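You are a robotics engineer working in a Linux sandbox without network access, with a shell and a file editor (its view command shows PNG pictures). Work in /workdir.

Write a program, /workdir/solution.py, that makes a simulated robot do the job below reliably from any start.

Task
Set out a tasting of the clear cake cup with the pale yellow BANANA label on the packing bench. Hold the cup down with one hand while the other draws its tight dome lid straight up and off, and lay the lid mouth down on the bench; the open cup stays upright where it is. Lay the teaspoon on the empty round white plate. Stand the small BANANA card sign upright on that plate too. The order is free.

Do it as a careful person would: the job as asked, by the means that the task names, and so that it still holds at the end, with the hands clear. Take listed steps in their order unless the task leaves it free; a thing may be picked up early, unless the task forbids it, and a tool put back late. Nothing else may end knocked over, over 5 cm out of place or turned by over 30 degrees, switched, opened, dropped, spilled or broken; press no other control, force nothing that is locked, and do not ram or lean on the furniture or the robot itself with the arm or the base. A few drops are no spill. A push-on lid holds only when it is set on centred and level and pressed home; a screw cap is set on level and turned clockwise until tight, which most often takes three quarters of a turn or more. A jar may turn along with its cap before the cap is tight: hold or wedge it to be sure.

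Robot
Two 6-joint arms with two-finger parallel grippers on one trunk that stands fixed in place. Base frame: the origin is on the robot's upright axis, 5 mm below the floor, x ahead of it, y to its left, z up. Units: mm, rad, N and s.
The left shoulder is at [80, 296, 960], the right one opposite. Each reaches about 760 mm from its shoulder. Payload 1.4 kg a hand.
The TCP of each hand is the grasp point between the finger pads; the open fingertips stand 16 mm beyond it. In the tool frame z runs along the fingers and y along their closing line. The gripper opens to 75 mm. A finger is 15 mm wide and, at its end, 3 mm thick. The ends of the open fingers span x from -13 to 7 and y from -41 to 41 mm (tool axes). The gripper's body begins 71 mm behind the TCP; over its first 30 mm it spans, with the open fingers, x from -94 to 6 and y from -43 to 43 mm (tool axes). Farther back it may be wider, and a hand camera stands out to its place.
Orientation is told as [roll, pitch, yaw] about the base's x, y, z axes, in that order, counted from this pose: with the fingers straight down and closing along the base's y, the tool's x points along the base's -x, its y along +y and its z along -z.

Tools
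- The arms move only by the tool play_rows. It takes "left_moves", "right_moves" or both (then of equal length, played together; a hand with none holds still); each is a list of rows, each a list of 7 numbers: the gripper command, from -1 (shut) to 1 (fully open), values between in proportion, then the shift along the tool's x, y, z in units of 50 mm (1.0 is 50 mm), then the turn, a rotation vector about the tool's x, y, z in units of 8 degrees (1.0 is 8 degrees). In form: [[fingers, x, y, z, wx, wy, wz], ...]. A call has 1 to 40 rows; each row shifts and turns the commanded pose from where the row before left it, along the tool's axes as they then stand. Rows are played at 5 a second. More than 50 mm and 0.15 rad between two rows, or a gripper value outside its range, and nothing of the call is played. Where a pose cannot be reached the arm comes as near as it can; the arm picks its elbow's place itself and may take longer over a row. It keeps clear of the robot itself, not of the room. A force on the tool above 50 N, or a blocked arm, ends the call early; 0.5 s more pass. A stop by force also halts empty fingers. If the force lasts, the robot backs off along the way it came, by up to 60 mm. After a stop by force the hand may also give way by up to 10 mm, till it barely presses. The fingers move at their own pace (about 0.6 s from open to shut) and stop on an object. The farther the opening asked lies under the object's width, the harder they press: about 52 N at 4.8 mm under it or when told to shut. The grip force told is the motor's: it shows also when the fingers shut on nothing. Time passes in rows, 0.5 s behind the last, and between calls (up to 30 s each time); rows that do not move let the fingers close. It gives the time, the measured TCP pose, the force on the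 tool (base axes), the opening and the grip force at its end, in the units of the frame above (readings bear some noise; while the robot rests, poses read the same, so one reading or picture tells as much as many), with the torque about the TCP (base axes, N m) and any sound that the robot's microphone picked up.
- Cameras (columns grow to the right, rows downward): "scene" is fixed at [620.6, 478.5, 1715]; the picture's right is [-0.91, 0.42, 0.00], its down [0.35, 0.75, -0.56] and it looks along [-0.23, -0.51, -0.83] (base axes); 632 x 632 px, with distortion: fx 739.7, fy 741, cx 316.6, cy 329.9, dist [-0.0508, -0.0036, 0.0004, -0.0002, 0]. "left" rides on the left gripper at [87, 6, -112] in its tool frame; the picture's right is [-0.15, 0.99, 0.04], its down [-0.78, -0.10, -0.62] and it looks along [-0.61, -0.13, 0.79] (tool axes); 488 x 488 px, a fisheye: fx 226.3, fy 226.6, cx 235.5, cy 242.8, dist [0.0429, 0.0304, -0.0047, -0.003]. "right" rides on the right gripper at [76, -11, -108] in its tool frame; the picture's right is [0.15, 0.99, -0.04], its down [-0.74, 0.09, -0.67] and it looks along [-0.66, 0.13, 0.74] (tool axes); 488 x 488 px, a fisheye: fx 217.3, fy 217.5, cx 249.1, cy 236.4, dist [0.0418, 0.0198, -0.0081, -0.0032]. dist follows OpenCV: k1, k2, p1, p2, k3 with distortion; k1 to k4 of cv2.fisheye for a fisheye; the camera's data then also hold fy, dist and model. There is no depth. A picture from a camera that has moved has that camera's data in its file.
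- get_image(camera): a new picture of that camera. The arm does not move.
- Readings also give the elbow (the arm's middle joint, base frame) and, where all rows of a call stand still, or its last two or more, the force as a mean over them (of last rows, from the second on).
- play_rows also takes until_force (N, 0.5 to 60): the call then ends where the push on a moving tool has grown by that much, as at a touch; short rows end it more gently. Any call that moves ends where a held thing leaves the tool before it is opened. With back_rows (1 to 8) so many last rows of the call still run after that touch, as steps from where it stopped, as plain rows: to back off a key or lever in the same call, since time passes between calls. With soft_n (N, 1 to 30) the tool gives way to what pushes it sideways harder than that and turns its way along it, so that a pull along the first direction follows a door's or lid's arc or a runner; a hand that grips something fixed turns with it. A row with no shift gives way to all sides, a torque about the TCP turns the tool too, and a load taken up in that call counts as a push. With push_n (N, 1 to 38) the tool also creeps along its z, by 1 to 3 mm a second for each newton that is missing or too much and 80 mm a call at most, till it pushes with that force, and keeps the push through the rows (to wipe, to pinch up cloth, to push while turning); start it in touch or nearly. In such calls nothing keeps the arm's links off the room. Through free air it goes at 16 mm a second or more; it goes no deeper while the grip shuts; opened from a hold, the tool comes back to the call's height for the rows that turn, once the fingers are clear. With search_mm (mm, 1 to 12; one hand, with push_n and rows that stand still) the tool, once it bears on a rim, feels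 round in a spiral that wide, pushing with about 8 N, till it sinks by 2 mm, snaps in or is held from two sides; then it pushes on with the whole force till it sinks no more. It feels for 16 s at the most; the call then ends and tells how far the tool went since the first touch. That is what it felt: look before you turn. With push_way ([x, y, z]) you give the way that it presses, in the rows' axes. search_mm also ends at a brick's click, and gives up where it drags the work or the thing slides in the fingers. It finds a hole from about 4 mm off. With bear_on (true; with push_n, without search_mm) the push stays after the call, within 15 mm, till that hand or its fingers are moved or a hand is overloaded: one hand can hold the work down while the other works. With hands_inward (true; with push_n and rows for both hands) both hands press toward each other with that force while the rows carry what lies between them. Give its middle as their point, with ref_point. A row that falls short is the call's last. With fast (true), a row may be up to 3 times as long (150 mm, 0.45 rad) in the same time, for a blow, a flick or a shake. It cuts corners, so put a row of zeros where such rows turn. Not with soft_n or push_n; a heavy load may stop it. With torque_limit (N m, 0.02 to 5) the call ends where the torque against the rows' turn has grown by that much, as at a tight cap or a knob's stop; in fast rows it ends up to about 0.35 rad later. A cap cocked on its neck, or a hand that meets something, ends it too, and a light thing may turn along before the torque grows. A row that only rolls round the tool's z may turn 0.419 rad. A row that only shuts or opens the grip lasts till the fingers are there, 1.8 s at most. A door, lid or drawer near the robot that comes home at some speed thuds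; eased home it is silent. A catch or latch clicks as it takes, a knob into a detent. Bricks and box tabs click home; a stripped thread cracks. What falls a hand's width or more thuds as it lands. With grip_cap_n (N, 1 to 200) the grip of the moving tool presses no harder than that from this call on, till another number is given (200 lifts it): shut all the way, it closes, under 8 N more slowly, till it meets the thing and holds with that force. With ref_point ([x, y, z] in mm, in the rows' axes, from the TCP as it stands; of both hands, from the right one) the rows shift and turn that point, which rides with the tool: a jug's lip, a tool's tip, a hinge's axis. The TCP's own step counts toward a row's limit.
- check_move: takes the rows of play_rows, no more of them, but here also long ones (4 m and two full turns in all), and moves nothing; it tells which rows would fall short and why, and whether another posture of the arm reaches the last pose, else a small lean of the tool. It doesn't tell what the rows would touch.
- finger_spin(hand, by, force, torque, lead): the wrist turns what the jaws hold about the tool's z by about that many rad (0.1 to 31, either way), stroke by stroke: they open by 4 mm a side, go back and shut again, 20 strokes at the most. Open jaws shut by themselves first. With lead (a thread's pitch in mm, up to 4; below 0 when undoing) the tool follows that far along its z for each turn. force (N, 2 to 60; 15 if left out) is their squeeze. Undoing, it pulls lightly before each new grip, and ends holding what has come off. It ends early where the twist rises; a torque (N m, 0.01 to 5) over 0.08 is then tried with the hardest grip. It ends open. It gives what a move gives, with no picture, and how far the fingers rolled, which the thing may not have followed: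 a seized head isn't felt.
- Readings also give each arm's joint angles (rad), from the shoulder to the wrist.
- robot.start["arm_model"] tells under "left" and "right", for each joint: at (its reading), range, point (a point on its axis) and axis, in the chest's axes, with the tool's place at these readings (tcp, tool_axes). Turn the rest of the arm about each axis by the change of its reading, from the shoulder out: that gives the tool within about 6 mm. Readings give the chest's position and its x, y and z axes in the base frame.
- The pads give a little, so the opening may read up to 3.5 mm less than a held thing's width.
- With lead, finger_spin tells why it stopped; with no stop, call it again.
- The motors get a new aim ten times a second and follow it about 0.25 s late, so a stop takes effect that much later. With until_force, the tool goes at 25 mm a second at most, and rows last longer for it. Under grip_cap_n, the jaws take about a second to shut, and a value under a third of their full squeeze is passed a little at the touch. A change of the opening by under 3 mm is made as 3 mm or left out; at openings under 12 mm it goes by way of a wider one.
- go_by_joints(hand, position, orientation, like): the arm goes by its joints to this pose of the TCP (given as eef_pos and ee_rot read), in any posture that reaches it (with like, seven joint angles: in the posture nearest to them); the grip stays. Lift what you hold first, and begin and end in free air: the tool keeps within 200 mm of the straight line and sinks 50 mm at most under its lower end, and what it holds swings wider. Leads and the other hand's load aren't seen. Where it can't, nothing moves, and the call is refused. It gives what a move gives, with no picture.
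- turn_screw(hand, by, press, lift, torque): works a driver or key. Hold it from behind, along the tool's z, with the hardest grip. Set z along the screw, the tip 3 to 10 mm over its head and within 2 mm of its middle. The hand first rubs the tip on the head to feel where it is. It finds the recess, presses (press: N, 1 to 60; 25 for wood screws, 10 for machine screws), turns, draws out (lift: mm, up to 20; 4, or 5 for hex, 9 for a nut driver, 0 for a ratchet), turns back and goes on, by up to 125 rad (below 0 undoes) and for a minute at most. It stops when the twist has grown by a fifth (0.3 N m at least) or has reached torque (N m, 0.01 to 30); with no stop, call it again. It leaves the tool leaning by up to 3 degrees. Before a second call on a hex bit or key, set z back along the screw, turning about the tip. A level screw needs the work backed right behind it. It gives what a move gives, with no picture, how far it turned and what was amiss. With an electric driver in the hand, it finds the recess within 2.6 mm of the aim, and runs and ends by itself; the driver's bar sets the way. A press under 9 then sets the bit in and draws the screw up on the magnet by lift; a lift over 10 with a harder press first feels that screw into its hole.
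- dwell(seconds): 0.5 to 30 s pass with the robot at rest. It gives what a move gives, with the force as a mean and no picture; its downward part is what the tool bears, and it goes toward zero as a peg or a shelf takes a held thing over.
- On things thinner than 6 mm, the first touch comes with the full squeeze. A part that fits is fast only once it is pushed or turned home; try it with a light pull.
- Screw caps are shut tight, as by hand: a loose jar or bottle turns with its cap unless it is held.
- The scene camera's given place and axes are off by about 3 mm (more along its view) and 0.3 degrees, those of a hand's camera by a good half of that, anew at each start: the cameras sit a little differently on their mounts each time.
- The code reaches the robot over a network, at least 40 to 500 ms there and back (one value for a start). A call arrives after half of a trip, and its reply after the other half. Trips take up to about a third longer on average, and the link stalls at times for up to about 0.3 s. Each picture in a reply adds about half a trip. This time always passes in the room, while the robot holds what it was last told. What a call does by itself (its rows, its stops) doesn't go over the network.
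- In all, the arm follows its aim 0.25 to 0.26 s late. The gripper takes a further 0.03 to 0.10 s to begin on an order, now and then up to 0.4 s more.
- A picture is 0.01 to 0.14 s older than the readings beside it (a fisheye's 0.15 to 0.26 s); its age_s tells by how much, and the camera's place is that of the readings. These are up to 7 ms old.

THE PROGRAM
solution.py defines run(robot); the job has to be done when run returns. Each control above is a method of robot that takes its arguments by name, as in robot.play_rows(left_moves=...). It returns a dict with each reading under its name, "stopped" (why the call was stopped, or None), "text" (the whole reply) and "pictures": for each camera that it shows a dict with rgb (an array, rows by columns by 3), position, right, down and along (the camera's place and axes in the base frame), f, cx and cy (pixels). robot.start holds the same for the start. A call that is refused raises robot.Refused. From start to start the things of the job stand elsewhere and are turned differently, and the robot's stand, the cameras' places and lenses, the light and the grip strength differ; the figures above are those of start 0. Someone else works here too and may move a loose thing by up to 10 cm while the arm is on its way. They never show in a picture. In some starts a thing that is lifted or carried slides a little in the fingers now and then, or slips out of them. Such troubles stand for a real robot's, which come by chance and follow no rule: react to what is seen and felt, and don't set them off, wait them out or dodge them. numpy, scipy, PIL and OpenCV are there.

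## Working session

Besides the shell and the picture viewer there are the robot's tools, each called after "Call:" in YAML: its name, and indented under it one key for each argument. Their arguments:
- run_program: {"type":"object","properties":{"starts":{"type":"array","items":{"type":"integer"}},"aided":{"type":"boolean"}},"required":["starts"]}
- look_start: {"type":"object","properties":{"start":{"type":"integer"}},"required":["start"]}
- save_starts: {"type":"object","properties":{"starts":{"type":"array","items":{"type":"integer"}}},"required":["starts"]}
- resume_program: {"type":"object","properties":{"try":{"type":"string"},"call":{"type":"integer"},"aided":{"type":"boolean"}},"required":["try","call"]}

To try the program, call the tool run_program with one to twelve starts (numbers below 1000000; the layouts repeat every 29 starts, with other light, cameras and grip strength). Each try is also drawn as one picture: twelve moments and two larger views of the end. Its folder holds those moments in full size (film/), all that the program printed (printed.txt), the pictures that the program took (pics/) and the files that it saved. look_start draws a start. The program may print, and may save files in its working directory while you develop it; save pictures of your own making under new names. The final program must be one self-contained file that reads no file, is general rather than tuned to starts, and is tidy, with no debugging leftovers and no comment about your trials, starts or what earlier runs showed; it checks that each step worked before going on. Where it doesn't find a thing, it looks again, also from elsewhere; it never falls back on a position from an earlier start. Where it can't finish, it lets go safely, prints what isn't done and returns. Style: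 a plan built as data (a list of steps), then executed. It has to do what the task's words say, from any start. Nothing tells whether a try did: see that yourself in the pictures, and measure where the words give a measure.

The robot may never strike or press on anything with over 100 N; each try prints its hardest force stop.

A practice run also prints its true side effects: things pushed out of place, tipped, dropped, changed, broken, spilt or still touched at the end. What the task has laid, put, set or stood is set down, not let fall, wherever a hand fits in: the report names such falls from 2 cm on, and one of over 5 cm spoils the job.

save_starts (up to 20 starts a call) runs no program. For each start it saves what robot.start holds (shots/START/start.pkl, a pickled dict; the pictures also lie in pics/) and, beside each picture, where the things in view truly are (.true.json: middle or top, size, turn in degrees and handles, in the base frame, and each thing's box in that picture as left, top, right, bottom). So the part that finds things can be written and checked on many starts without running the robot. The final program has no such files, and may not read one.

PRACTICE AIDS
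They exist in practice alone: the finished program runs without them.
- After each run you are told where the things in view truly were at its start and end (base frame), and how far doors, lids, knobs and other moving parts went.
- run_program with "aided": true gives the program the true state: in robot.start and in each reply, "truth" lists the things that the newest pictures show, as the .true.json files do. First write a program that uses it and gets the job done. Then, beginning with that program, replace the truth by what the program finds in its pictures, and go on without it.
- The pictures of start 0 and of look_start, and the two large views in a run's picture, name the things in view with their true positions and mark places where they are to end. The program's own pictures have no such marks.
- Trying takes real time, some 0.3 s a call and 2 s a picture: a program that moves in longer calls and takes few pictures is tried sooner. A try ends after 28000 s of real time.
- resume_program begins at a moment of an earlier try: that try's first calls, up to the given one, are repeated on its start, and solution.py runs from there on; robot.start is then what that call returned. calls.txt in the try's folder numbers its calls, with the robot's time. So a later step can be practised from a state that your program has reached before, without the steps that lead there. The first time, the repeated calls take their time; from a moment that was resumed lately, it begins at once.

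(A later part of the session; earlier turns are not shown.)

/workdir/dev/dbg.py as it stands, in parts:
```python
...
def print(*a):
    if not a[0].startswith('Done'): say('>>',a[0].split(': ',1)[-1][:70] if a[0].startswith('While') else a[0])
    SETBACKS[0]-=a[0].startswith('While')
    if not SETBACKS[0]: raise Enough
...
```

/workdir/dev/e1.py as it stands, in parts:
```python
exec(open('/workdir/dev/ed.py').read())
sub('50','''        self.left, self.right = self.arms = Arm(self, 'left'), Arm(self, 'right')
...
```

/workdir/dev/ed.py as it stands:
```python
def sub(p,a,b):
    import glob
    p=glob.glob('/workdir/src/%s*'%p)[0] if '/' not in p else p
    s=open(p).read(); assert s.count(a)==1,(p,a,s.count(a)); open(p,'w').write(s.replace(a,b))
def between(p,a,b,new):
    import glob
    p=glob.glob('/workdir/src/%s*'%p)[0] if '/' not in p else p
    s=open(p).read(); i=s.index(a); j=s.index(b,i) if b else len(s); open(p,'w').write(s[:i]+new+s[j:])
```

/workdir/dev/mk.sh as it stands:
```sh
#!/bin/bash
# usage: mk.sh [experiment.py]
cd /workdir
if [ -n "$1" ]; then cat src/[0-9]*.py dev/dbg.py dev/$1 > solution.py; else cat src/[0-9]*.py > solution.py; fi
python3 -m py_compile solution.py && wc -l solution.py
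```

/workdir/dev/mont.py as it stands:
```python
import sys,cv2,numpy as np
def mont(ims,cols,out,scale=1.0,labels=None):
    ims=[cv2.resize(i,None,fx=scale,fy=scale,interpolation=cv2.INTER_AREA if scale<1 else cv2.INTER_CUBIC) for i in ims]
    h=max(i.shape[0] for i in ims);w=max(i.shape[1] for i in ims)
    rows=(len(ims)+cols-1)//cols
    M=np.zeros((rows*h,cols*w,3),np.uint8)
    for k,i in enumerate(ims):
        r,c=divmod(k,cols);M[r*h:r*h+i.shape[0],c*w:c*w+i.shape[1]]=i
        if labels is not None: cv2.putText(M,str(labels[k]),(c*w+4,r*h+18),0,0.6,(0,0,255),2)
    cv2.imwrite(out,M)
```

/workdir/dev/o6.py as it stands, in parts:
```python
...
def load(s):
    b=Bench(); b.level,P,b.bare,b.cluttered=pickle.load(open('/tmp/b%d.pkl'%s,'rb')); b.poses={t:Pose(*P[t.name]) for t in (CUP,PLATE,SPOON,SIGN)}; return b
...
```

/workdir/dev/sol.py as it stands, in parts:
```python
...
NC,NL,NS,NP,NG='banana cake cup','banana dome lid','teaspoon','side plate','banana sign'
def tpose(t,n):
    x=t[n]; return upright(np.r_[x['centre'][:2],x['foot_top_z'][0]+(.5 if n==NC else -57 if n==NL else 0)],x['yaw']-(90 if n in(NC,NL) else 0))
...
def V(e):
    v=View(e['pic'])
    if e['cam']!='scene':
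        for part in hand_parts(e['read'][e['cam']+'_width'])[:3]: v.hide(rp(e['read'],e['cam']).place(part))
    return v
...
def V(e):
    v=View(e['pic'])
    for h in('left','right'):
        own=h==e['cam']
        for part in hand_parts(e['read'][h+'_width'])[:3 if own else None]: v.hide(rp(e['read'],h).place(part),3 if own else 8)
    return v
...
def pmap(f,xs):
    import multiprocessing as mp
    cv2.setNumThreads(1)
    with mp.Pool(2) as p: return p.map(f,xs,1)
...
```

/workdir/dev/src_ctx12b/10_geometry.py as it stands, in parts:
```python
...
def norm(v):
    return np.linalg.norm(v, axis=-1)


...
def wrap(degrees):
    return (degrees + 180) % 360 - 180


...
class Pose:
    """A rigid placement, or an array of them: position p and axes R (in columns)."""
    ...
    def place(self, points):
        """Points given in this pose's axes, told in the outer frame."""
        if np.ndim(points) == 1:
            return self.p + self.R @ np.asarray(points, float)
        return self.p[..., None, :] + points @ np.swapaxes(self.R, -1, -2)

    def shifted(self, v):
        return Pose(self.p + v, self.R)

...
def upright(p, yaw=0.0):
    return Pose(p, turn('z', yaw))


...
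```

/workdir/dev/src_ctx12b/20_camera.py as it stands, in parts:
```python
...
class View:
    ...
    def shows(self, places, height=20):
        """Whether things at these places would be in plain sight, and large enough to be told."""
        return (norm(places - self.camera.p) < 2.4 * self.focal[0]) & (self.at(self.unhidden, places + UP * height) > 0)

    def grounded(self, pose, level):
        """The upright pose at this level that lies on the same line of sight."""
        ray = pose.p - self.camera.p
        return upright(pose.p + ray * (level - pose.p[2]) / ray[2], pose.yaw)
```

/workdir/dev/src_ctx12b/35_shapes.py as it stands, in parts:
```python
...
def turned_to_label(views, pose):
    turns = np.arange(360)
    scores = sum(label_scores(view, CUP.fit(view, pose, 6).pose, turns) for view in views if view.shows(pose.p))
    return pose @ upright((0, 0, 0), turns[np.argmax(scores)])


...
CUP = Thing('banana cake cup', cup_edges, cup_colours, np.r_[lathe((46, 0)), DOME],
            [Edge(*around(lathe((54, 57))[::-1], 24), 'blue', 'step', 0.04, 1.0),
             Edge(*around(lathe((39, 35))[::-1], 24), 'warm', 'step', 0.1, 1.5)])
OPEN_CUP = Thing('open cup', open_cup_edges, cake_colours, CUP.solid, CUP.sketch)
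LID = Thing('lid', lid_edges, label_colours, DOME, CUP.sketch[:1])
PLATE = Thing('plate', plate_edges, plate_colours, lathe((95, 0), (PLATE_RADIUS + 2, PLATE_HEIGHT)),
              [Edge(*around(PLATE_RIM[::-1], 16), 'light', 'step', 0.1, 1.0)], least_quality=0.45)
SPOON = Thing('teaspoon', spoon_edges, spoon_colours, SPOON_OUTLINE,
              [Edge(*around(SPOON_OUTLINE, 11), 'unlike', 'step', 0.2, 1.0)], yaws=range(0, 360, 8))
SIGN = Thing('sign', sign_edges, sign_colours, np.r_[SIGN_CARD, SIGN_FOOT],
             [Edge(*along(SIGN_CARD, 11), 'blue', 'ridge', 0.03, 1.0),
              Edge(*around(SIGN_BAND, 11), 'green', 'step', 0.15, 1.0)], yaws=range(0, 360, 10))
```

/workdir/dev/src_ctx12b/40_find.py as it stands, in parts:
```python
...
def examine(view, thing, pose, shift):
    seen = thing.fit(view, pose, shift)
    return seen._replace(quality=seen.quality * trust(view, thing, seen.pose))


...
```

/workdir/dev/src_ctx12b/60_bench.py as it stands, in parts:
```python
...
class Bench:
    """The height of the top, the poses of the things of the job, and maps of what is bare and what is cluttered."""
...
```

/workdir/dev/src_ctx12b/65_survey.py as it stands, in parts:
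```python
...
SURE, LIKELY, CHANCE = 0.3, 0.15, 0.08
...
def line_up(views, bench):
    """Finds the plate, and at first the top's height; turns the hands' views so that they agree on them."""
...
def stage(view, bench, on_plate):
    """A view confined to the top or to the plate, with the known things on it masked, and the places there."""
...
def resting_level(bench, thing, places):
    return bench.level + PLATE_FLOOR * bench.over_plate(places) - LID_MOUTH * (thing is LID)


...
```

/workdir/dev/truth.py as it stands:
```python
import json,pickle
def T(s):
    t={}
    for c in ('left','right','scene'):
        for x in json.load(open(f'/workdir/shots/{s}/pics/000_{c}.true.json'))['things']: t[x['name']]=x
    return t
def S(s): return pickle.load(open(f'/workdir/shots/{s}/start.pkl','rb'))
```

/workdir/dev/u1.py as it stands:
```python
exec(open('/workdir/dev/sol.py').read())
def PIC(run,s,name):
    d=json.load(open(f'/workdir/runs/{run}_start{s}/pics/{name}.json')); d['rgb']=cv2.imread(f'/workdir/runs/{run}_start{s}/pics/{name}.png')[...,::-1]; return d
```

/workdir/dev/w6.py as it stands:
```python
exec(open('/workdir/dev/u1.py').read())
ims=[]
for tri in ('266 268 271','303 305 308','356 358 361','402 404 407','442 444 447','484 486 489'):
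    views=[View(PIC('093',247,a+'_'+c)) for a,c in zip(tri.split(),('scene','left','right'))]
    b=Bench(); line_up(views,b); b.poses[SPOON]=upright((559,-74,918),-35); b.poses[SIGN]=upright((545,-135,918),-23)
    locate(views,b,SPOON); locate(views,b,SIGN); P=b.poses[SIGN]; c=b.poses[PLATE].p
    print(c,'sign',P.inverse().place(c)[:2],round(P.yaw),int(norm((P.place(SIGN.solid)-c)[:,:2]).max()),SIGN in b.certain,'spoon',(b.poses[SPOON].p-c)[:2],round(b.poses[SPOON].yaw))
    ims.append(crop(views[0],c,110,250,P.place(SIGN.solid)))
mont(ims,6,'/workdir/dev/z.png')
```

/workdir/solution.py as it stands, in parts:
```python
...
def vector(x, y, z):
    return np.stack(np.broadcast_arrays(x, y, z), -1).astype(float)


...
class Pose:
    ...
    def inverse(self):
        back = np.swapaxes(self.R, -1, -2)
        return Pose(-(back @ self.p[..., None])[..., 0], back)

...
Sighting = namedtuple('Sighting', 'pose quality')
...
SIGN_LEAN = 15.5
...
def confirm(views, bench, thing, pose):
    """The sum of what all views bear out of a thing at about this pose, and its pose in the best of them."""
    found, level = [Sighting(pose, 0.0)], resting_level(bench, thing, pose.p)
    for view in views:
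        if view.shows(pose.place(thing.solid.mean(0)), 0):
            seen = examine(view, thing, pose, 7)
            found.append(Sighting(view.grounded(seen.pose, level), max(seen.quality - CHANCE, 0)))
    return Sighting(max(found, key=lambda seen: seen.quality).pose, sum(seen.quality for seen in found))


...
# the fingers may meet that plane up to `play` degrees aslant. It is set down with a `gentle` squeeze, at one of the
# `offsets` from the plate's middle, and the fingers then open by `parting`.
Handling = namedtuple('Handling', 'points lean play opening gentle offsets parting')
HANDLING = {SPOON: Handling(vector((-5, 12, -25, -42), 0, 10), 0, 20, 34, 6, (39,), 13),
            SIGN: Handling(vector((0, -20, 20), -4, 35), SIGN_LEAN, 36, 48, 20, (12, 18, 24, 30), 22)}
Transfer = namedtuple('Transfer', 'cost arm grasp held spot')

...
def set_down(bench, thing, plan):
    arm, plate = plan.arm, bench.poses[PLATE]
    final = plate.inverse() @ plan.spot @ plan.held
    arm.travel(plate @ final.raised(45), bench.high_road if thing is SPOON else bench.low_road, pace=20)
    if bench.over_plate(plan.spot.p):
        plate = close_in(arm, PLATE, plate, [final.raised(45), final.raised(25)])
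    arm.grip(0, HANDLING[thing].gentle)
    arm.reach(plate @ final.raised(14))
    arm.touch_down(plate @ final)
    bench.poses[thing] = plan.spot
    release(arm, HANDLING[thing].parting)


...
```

```bash
cd /workdir && cat src/35_shapes.py; sed -n 60,116p src/30_fit.py
```

```text
# ---------------------------------------------------------------- the things' shapes, with their origins underneath

# The cup's x points to the label. The lid's shape is told in the cup's axes.
LID_MOUTH, LID_TOP, LID_RADIUS = 57.0, 93.0, 55.5
CUP_WALL = lathe((44.5, 0), (46.5, 2), (49.8, 56))
CUP_RIM = lathe((53, 55), (53, 56.5))
FLANGE = lathe((54, 54.8), (54, 58.8), (53, 59.8))
DOME = lathe((LID_RADIUS, LID_MOUTH), (46, 78), (28, LID_TOP))
CAKE = lathe((37.6, 4), (39.8, 12), (40, 35), (37.5, 50), (30.6, 60), (22, 64))
LABEL = vector((17, 27, 36, 43.5, 48, 50.7), -1.3, (94.8, 94.8, 88, 80, 71, 63))
MIRROR = np.array([1, -1, 1])

PLATE_RADIUS, PLATE_FLAT_RADIUS, PLATE_HEIGHT, PLATE_FLOOR = 100.0, 74.0, 20.0, 9.0
PLATE_RIM = lathe((PLATE_RADIUS, PLATE_HEIGHT - 1))

# The spoon's x points to its bowl.
SPOON_BOWL = lathe((1, 9.5), (0.97, 7.5), (0.8, 3.5), (0.4, 0.5)) * (22.5, 14.2, 1) + (47, 0, 0)
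SPOON_SIDE = vector((22, 10, -10, -40, -62, -70), (1.5, 1.5, 2.3, 3.4, 4, 2), (10.2, 12.5, 9.2, 3.5, 3, 3))
SPOON_HANDLE = np.r_[SPOON_SIDE * MIRROR, SPOON_SIDE[::-1]]
SPOON_OUTLINE = np.r_[SPOON_HANDLE, heading(np.arange(160, -161, -20)) * (22.5, 14.2, 0) + (47, 0, 9)]

# The sign's card runs along its x and leans back, toward its y, over the foot.
SIGN_LEAN = 15.5
SIGN_FRONT = -turn('x', -SIGN_LEAN)[:, 1]
SIGN_CARD = vector((-44.8, -44.8, 44.8, 44.8), (-13.3, 0, 0, -13.3), (3, 50, 50, 3))
SIGN_BAND = vector((-43.2, 43.2, 43.2, -43.2), (-3.6, -3.6, -0.8, -0.8), (37.3, 37.3, 47, 47))
SIGN_FOOT = vector((-44.8, -44.8, 44.8, 44.8), (-13.3, 15, 15, -13.3), 3)


def lid_edges(eye):
    return [Edge(*around(lathe((28, 92.4)), 4), 'blue', 'ridge', 0.04, 0.6),
            Edge(*silhouette(FLANGE, eye, 4), 'blue', 'step', 0.05, 1.0)]


def open_cup_edges(eye, rim=CUP_RIM):
    return [Edge(*silhouette(rim, eye, 4), 'blue', 'step', 0.05, 1.0),
            Edge(*beside(rim, eye, *silhouette(CUP_WALL, eye, 4)), 'blue', 'step', 0.05, 1.0),
            Edge(*silhouette(CAKE, eye, 4), 'warm', 'step', 0.15, 0.6)]


def cup_edges(eye):
    return lid_edges(eye)[:1] + open_cup_edges(eye, FLANGE)


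def plate_edges(eye):
    return [Edge(*silhouette(PLATE_RIM, eye, 5), 'light', 'step', 0.1, 1.0)]


def spoon_edges(eye):
    outline = np.concatenate([silhouette(SPOON_BOWL, eye, 2.2), beside(SPOON_BOWL, eye, *along(SPOON_HANDLE, 3.5))], 1)
    return [Edge(*outline, 'unlike', 'step', 0.25, 0.5), Edge(*outline, 'busy', 'step', 0.25, 0.6),
            Edge(*outline, 'light', 'border', 0.15, 0.4)]


def facing(eye):
    """The cosine between the card's front and the way to the eye."""
    return SIGN_FRONT @ unit(eye - SIGN_CARD.mean(0))


def sign_edges(eye):
    edges = [Edge(*along(SIGN_CARD[[0, 3]], 3), 'blue', 'border', 0.06, 0.7),
             Edge(*beside(SIGN_CARD, eye, *along(SIGN_FOOT, 3)), 'blue', 'border', 0.04, 0.7)]
    for a, b, weight in zip(SIGN_CARD, SIGN_CARD[1:], (0.7, 1.0, 0.7)):
        points, tangents = along(np.array([a, b]), 3)
        half = 1.9 * unit(np.cross(b - a, eye - a))
        both_sides = np.r_[points + half, points - half], np.r_[-tangents, tangents]
        edges.append(Edge(*both_sides, 'blue', 'step', 0.06, weight))
    if facing(eye) > 0.3:
        edges.append(Edge(*around(SIGN_BAND, 3), 'green', 'step', 0.2, 1.0))
    return edges


def surroundings(view, layer, pose):
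    return np.median(view.at(view.layers[layer], pose.place(lathe((60, 0), (80, 0)))))


def stands_out(view, layer, pose, points, percentile=50):
    """How much more of a layer these points of a thing show than its surroundings."""
    return np.percentile(view.at(view.layers[layer], pose.place(points)), percentile) - surroundings(view, layer, pose)


def ramp(value, low, high):
    return np.clip((value - low) / (high - low), 0, 1)


def label_scores(view, pose, turns):
    """For each further turn of the lid: how much the label's place looks like a light, lemon strip."""
    middle, tangents = along(LABEL, 1.5)
    poses = pose @ upright((0, 0, 0), turns)
    sight = unit(poses.inverse().place(view.camera.p)[:, None] - middle)
    frontal = np.abs(np.sum(np.cross(tangents, (0, 1, 0)) * sight, -1)) + 0.1

    def strips(layer, *offsets):
        values = [sample(view.layers[layer], view.pixels(poses.place(middle + (0, y, 0)))) for y in offsets]
        return np.array(values) - surroundings(view, layer, pose)

    margins = strips('green', -5.5, 5.5).min(0)
    contrast = np.clip(margins - strips('green', -9.5, 9.5).mean(0), -0.15, 0.15)
    lemon = np.maximum(strips('lemon', -5, -2, 2, 5), 0).mean(0)
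    return np.average(np.maximum(margins, -0.15) + contrast + 2 * lemon, 1, frontal)


def turned_to_label(views, pose):
    turns = np.arange(360)
    scores = sum(label_scores(view, CUP.fit(view, pose, 6).pose, turns) for view in views if view.shows(pose.p))
    return pose @ upright((0, 0, 0), turns[np.argmax(scores)])


def label_colours(view, pose):
    """From the side the label may be edge on, so there it has the benefit of the doubt."""
    from_aside = unit(view.camera.p - pose.place(UP * LID_TOP))[2] < 0.3
    return max(ramp(label_scores(view, pose, np.arange(0, 360, 4)).max(), 0.05, 0.25), 0.4 * from_aside)


def cake_colours(view, pose):
    return ramp(stands_out(view, 'warm', pose, lathe((15, 35), (30, 35)), 70), 0.1, 0.25)


def cup_colours(view, pose):
    return cake_colours(view, pose) * label_colours(view, pose)


def plate_colours(view, pose):
    light = view.at(view.layers['light'], pose.place(np.array([lathe((80, 15)), lathe((130, 10))])))
    return ramp(np.percentile(light[0] - light[1], 60), 0.03, 0.12)


def spoon_colours(view, pose):
    bowl = lathe((0.2, 8), (0.5, 8), (0.8, 8)) * (22.5, 14.2, 1) + (47, 0, 0)
    dark, bright = stands_out(view, 'light', pose, bowl, (15, 95))
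    colourless = ramp(stands_out(view, 'warm', pose, bowl, 70), 0.3, 0.15)
    return ramp(dark, -0.2, -0.5) * ramp(bright - dark, 0.15, 0.45) * colourless


def sign_colours(view, pose):
    """From the front the card is yellow under a dark band; from behind it is plain. Its rim is light."""
    def field(*heights):
        x, z = combinations(np.arange(-36, 37, 8), heights)
        return vector(x, (z - 50) * np.tan(np.radians(SIGN_LEAN)), z)

    text = field(8, 16, 24, 32)
    yellow, body = stands_out(view, 'warm', pose, text, 65), stands_out(view, 'green', pose, text, 65)
    band, rim = stands_out(view, 'green', pose, field(40, 44), 30), stands_out(view, 'light', pose, field(50), 25)
    front = facing(pose.inverse().place(view.camera.p))
    if front > 0.3:
        return ramp(yellow, 0.02, 0.1) * ramp(body - band, 0.15, 0.4)
    plain = ramp(yellow, 0.18, 0.04) * ramp(band, -0.6, -0.3) * ramp(stands_out(view, 'busy', pose, text), 1.4, 0.6)
    return ramp(rim, -0.5, -0.1) * (plain if front < 0 else 1)


@dataclass(eq=False)
class Thing:
    name: str
    shape: Callable  # the edges that it shows to an eye, given in its own axes
    colours: Callable  # how well the colours in a view bear out a pose, from 0 to 1
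    solid: np.ndarray
    sketch: list  # a few edges that look alike from every side
    yaws: range = range(1)
    least_quality: float = 0.2

    def fit(self, view, pose, shift):
        return fit(view, self.shape, pose, shift, spin=6 if len(self.yaws) > 1 else 0.1)


CUP = Thing('banana cake cup', cup_edges, cup_colours, np.r_[lathe((46, 0)), DOME],
            [Edge(*around(lathe((54, 57))[::-1], 24), 'blue', 'step', 0.04, 1.0),
             Edge(*around(lathe((39, 35))[::-1], 24), 'warm', 'step', 0.1, 1.5)])
OPEN_CUP = Thing('open cup', open_cup_edges, cake_colours, CUP.solid, CUP.sketch)
LID = Thing('lid', lid_edges, label_colours, DOME, CUP.sketch[:1])
PLATE = Thing('plate', plate_edges, plate_colours, lathe((95, 0), (PLATE_RADIUS + 2, PLATE_HEIGHT)),
              [Edge(*around(PLATE_RIM[::-1], 16), 'light', 'step', 0.1, 1.0)], least_quality=0.45)
SPOON = Thing('teaspoon', spoon_edges, spoon_colours, SPOON_OUTLINE,
              [Edge(*around(SPOON_OUTLINE, 11), 'unlike', 'step', 0.2, 1.0)], yaws=range(0, 360, 8))
SIGN = Thing('sign', sign_edges, sign_colours, np.r_[SIGN_CARD, SIGN_FOOT],
             [Edge(*along(SIGN_CARD, 11), 'blue', 'ridge', 0.03, 1.0),
              Edge(*around(SIGN_BAND, 11), 'green', 'step', 0.15, 1.0)], yaws=range(0, 360, 10))
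def widened(peaks, width):
    wide = peaks.copy()
    for k in range(1, min(int(2.5 * width) + 1, peaks.shape[1])):
        fade = np.exp(-0.5 * (k / width) ** 2)
        np.maximum(wide[:, k:], peaks[:, :-k] * fade, out=wide[:, k:])
        np.maximum(wide[:, :-k], peaks[:, k:] * fade, out=wide[:, :-k])
    wide[:, [0, -1]] = 0
    return wide


def pixel_spread(slopes, covariance):
    return np.median(np.sqrt(np.sum(slopes @ covariance * slopes, 1)))


def best_change(peaks, weights, slopes, covariance, penalty):
    """Cross-entropy search for the small change of pose that lays the most edge points on peaks."""
    dice = np.random.default_rng(0)
    mean, (count, length) = np.zeros(6), peaks.shape
    for _ in range(14):
        table = widened(peaks, max(1.4, 0.7 * pixel_spread(slopes, covariance)))
        trials = mean + dice.standard_normal((500, 6)) @ np.linalg.cholesky(covariance).T
        trials[0] = mean
        columns = 2 * trials @ slopes.T + (length - 1) / 2
        support = sample(table, np.stack(np.broadcast_arrays(columns, np.arange(count)), -1))
        best = trials[np.argsort(penalty(trials) - support @ weights)[:50]]
        scatter = best - (0.6 * best.mean(0) + 0.4 * mean)
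        mean, covariance = best.mean(0), scatter.T @ scatter / len(best) + 0.05 * covariance
    return mean, support[0] - table[:, [1, 2, -3, -2]].mean(1)


def fit(view, shape, pose, shift=7.0, lean=2.0, spin=6.0):
    """Refines a pose, known to about so many mm and degrees, on the edges that `shape(eye)` predicts."""
    sway = np.r_[np.cross(np.eye(3), pose.p - view.camera.p).T, np.eye(3)] * (0.04 if view.fisheye else 0.005)
    prior = np.diag(np.r_[shift, shift, min(shift, 7), np.radians([lean, lean, spin])] ** 2) + sway @ sway.T
    stiffness, total = np.linalg.inv(prior), np.zeros(6)

    def penalty(changes):
        return 0.5 * np.sum((changes + total) @ stiffness * (changes + total), 1)

    for narrowing in (1, 0.3, 0.12):
        edges = shape(pose.inverse().place(view.camera.p))
        owner = np.repeat(np.arange(len(edges)), [len(edge.points) for edge in edges])
        points = pose.place(np.concatenate([edge.points for edge in edges]))
        tangents = np.concatenate([edge.tangents for edge in edges]) @ pose.R.T
        pixels = view.pixels(points)
        normals = unit(view.pixels(points + 0.1 * tangents) - pixels)[:, ::-1] * (1, -1)
        drift = np.sum((view.pixels(points + 0.1 * np.eye(3)[:, None]) - pixels) * normals, -1).T / 0.1
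        slopes = np.c_[drift, np.cross(points - pose.p, drift)]
        span = int(np.clip(2.5 * narrowing * pixel_spread(slopes, prior), 8, 60))
        peaks = np.concatenate([edge_peaks(view, edges[k], pixels[owner == k], normals[owner == k], span)
                                for k in np.unique(owner)]).astype(np.float32)
        weights = np.array([edge.weight for edge in edges])[owner]
        change, support = best_change(peaks, weights, slopes, prior * narrowing ** 2, penalty)
        pose = Pose(pose.p + change[:3], from_rotvec(change[3:]) @ pose.R)
        total += change
    shown = sample(view.unhidden, pixels)
    return Sighting(pose, support @ weights / max(shown @ weights, 0.5 * weights.sum()))
```

```bash
cd /workdir && cat > dev/x3.py <<'EOF'
exec(open('/workdir/dev/sol.py').read())
def job(d):
    out=[]
    try: L=pickle.load(open(d+'log.pkl','rb'))
    except Exception: return out
    idx=[i for i,e in enumerate(L) if 'bench' in e and 'truth' in e and e['truth']]
    for i in idx[:1]:
        try:
            views=[V(e) for e in L[i-2:i+1]]
            if [e['cam'] for e in L[i-2:i+1]]!=['scene','left','right']: continue
            b=Bench()
            P={th:Pose(*L[i]['bench'][th.name]) for th in (CUP,OPEN_CUP,LID,PLATE,SPOON,SIGN) if th.name in L[i]['bench']}
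            b.poses=dict(P); b.level=P[PLATE].p[2]; line_up(views,b); P[PLATE]=b.poses[PLATE]
            tr=L[i]['truth']; off=P[PLATE].p-tpose(tr,NP).p
        except Exception as e: continue
        rs=np.random.RandomState(i); th,N=CUP,NC
        if N not in tr: continue
        t=tpose(tr,N).shifted(off)
        if th not in P or norm((P[th].p-t.p)[:2])>45: continue
        b.poses={k:v for k,v in P.items() if k is not th}
        level=resting_level(b,th,t.p)
        g=upright(np.r_[t.p[:2]+rs.randn(2)*6,level],0)
        F=[]
        for v in views:
            v=stage(v,b,False)[0]
            if v.shows(g.place(th.solid.mean(0)),0):
                s=examine(v,th,g,7); p=v.grounded(s.pose,level)
                F.append((v.fisheye,max(s.quality-CHANCE,0),p.p[:2]-t.p[:2],wrap(turned_to_label(views,p).yaw-t.yaw)))
        out.append((d.split('/')[-2],i,th.name,False,F))
    return out
ds=[d for d in sorted(glob.glob('/workdir/runs/*/')) if int(d.split('/')[-2][:3])>=45]
R=sum(pmap(job,ds),[]); pickle.dump(R,open('/workdir/dev/x3.pkl','wb')); print(len(R))
def best(F): return max(F,key=lambda f:f[1])
def scene(k): return lambda F:max(F,key=lambda f:f[1]*(1 if f[0] else k))
def medoid(k): return lambda F:min(F,key=lambda f:sum(g[1]*(1 if g[0] else k)*np.linalg.norm(f[2]-g[2]) for g in F))
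for n,f in dict(best=best,scene2=scene(2),scene3=scene(3),med=medoid(1),med15=medoid(1.5),med2=medoid(2)).items():
    e=np.array([[np.linalg.norm(f(r[4])[2]),abs(f(r[4])[3])] for r in R if r[4]]); print('  ',n,np.percentile(e,[50,84,95,100],axis=0).T.tolist().__repr__()[:0],*np.percentile(e,[50,84,95,100],axis=0).T)
EOF
time python3 dev/x3.py; python3 dev/w4.py 05 06 07 08
```

```text
66
   best  [ 4.1  6.8 11.8 16.1] [1.  2.2 3.  4.5]
   scene2  [3.1 4.2 7.4 8.9] [1. 2. 3. 4.]
   scene3  [3.1 4.2 7.4 8.9] [1. 2. 3. 4.]
   med  [ 4.1  6.8 11.8 16.1] [1.  2.2 3.  4.5]
   med15  [ 3.1  5.3  8.5 12.5] [1.  2.  3.  4.5]
   med2  [3.1 4.2 7.4 8.9] [1. 2. 3. 4.]
sign 44 fwd,y,yhand,yaw,svx,svy,dn,off
[[-11.4  -6.2  -4.6  -4.   -8.4 -32.3  44.   11.7]
 [ -2.8  -3.8  -2.6  -2.1  -3.8  -3.2  50.   11.9]
 [  6.2  -1.9   0.2   0.5   0.3  -1.   58.   17.9]
 [ 13.2   1.5   3.7   3.    4.5   4.7  65.   24. ]
 [ 21.    3.5   6.2   4.   17.6   8.1  67.8  24.4]]
corr fwd~dn [-0.3 21. ]
teaspoon 45 fwd,y,yhand,yaw,svx,svy,dn,off
[[-10.1 -18.8 -12.4 -18.  -12.7  -2.9  49.3  38.7]
 [ -3.5 -10.8  -5.4 -10.   -2.9  -1.7  52.1  39. ]
 [  1.3   1.6   6.1   0.   -1.    0.3  55.   39.3]
 [  5.1  10.   11.1   5.    1.2   2.5  65.   44. ]
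 [  9.   15.   20.8   9.4   2.7   7.7  65.   44.2]]
corr fwd~dn [  0.3 -14.7]
real	1m54.619s
user	3m43.228s
sys	0m2.899s
```

```bash
cd /workdir && python3 - <<'EOF'
exec(open('/workdir/dev/ed.py').read())
sub('65','''    """The sum of what all views bear out of a thing at about this pose, and its pose in the best of them."""
    found, level = [Sighting(pose, 0.0)], resting_level(bench, thing, pose.p)
    for view in views:
        if view.shows(pose.place(thing.solid.mean(0)), 0):
            seen = examine(view, thing, pose, 7)
            found.append(Sighting(view.grounded(seen.pose, level), max(seen.quality - CHANCE, 0)))
    return Sighting(max(found, key=lambda seen: seen.quality).pose, sum(seen.quality for seen in found))
''','''    """The sum of what all views bear out of a thing at about this pose, and its pose, which shows best from above."""
    found = {view: examine(view, thing, pose, 7) for view in views if view.shows(pose.place(thing.solid.mean(0)), 0)}
    support = {view: seen.quality - CHANCE for view, seen in found.items() if seen.quality > CHANCE}
    if support:
        best = max(support, key=lambda view: support[view] * (1 if view.fisheye else 2.5))
        pose = best.grounded(found[best].pose, resting_level(bench, thing, pose.p))
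    return Sighting(pose, sum(support.values()))
''')
sub('70','''# `offsets` from the plate's middle, and the fingers then open by `parting`.
Handling = namedtuple('Handling', 'points lean play opening gentle offsets parting')
HANDLING = {SPOON: Handling(vector((-5, 12, -25, -42), 0, 10), 0, 20, 34, 6, (39,), 13),
            SIGN: Handling(vector((0, -20, 20), -4, 35), SIGN_LEAN, 36, 48, 20, (12, 18, 24, 30), 22)}
''','''# `offsets` from the plate's middle, allowing for its `overshoot` ahead of the hand; the fingers then open by `parting`.
Handling = namedtuple('Handling', 'points lean play opening gentle offsets overshoot parting')
HANDLING = {SPOON: Handling(vector((-5, 12, -25, -42), 0, 10), 0, 20, 34, 6, (39,), 0, 13),
            SIGN: Handling(vector((0, -20, 20), -4, 35), SIGN_LEAN, 36, 48, 20, (12, 18, 24, 30), 5, 22)}
''')
sub('75','''    final = plate.inverse() @ plan.spot @ plan.held
''','''    allowance = HANDLING[thing].overshoot * np.sign(plan.held.R[0, 0])
    final = plate.inverse() @ plan.spot @ plan.held.shifted((allowance, 0, 0))
''')
EOF
bash dev/mk.sh; awk 'length>120' solution.py; grep -n "def shifted" -A3 solution.py; grep -n "def pointing" -A5 solution.py; python3 dev/w6.py
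```

```text
1660 solution.py
93:    def shifted(self, v):
94-        return Pose(self.p + v, self.R)
95-
96-    def raised(self, mm):
133:def pointing(toward, down, roll=0.0):
134-    """Tool axes with the fingers toward an azimuth and below level; roll 0 has the camera underneath."""
135-    return turn('z', toward) @ turn('y', down) @ turn('x', roll) @ LEVEL_AHEAD
136-
137-
138-def tool_pose(side, joints):
[ 547.3 -103.1  905.3] sign [-12.8  33. ] -22 73 True spoon [13.9 27.8] -39
[ 547.9 -102.2  904.9] sign [-9.1 33.9] -21 71 True spoon [14.8 26.7] -39
[ 549.8 -103.1  904.9] sign [-24.7  32.7] -15 83 False spoon [14.9 26.8] -38
[ 549.8 -103.1  904.9] sign [-6.4 32.7] -24 68 True spoon [15.  26.6] -38
[ 549.8 -103.2  905. ] sign [-11.6  33.8] -22 73 True spoon [14.9 26.7] -38
[ 549.9 -103.2  904.9] sign [-9.3 34.6] -23 72 True spoon [15.3 26.3] -38
```

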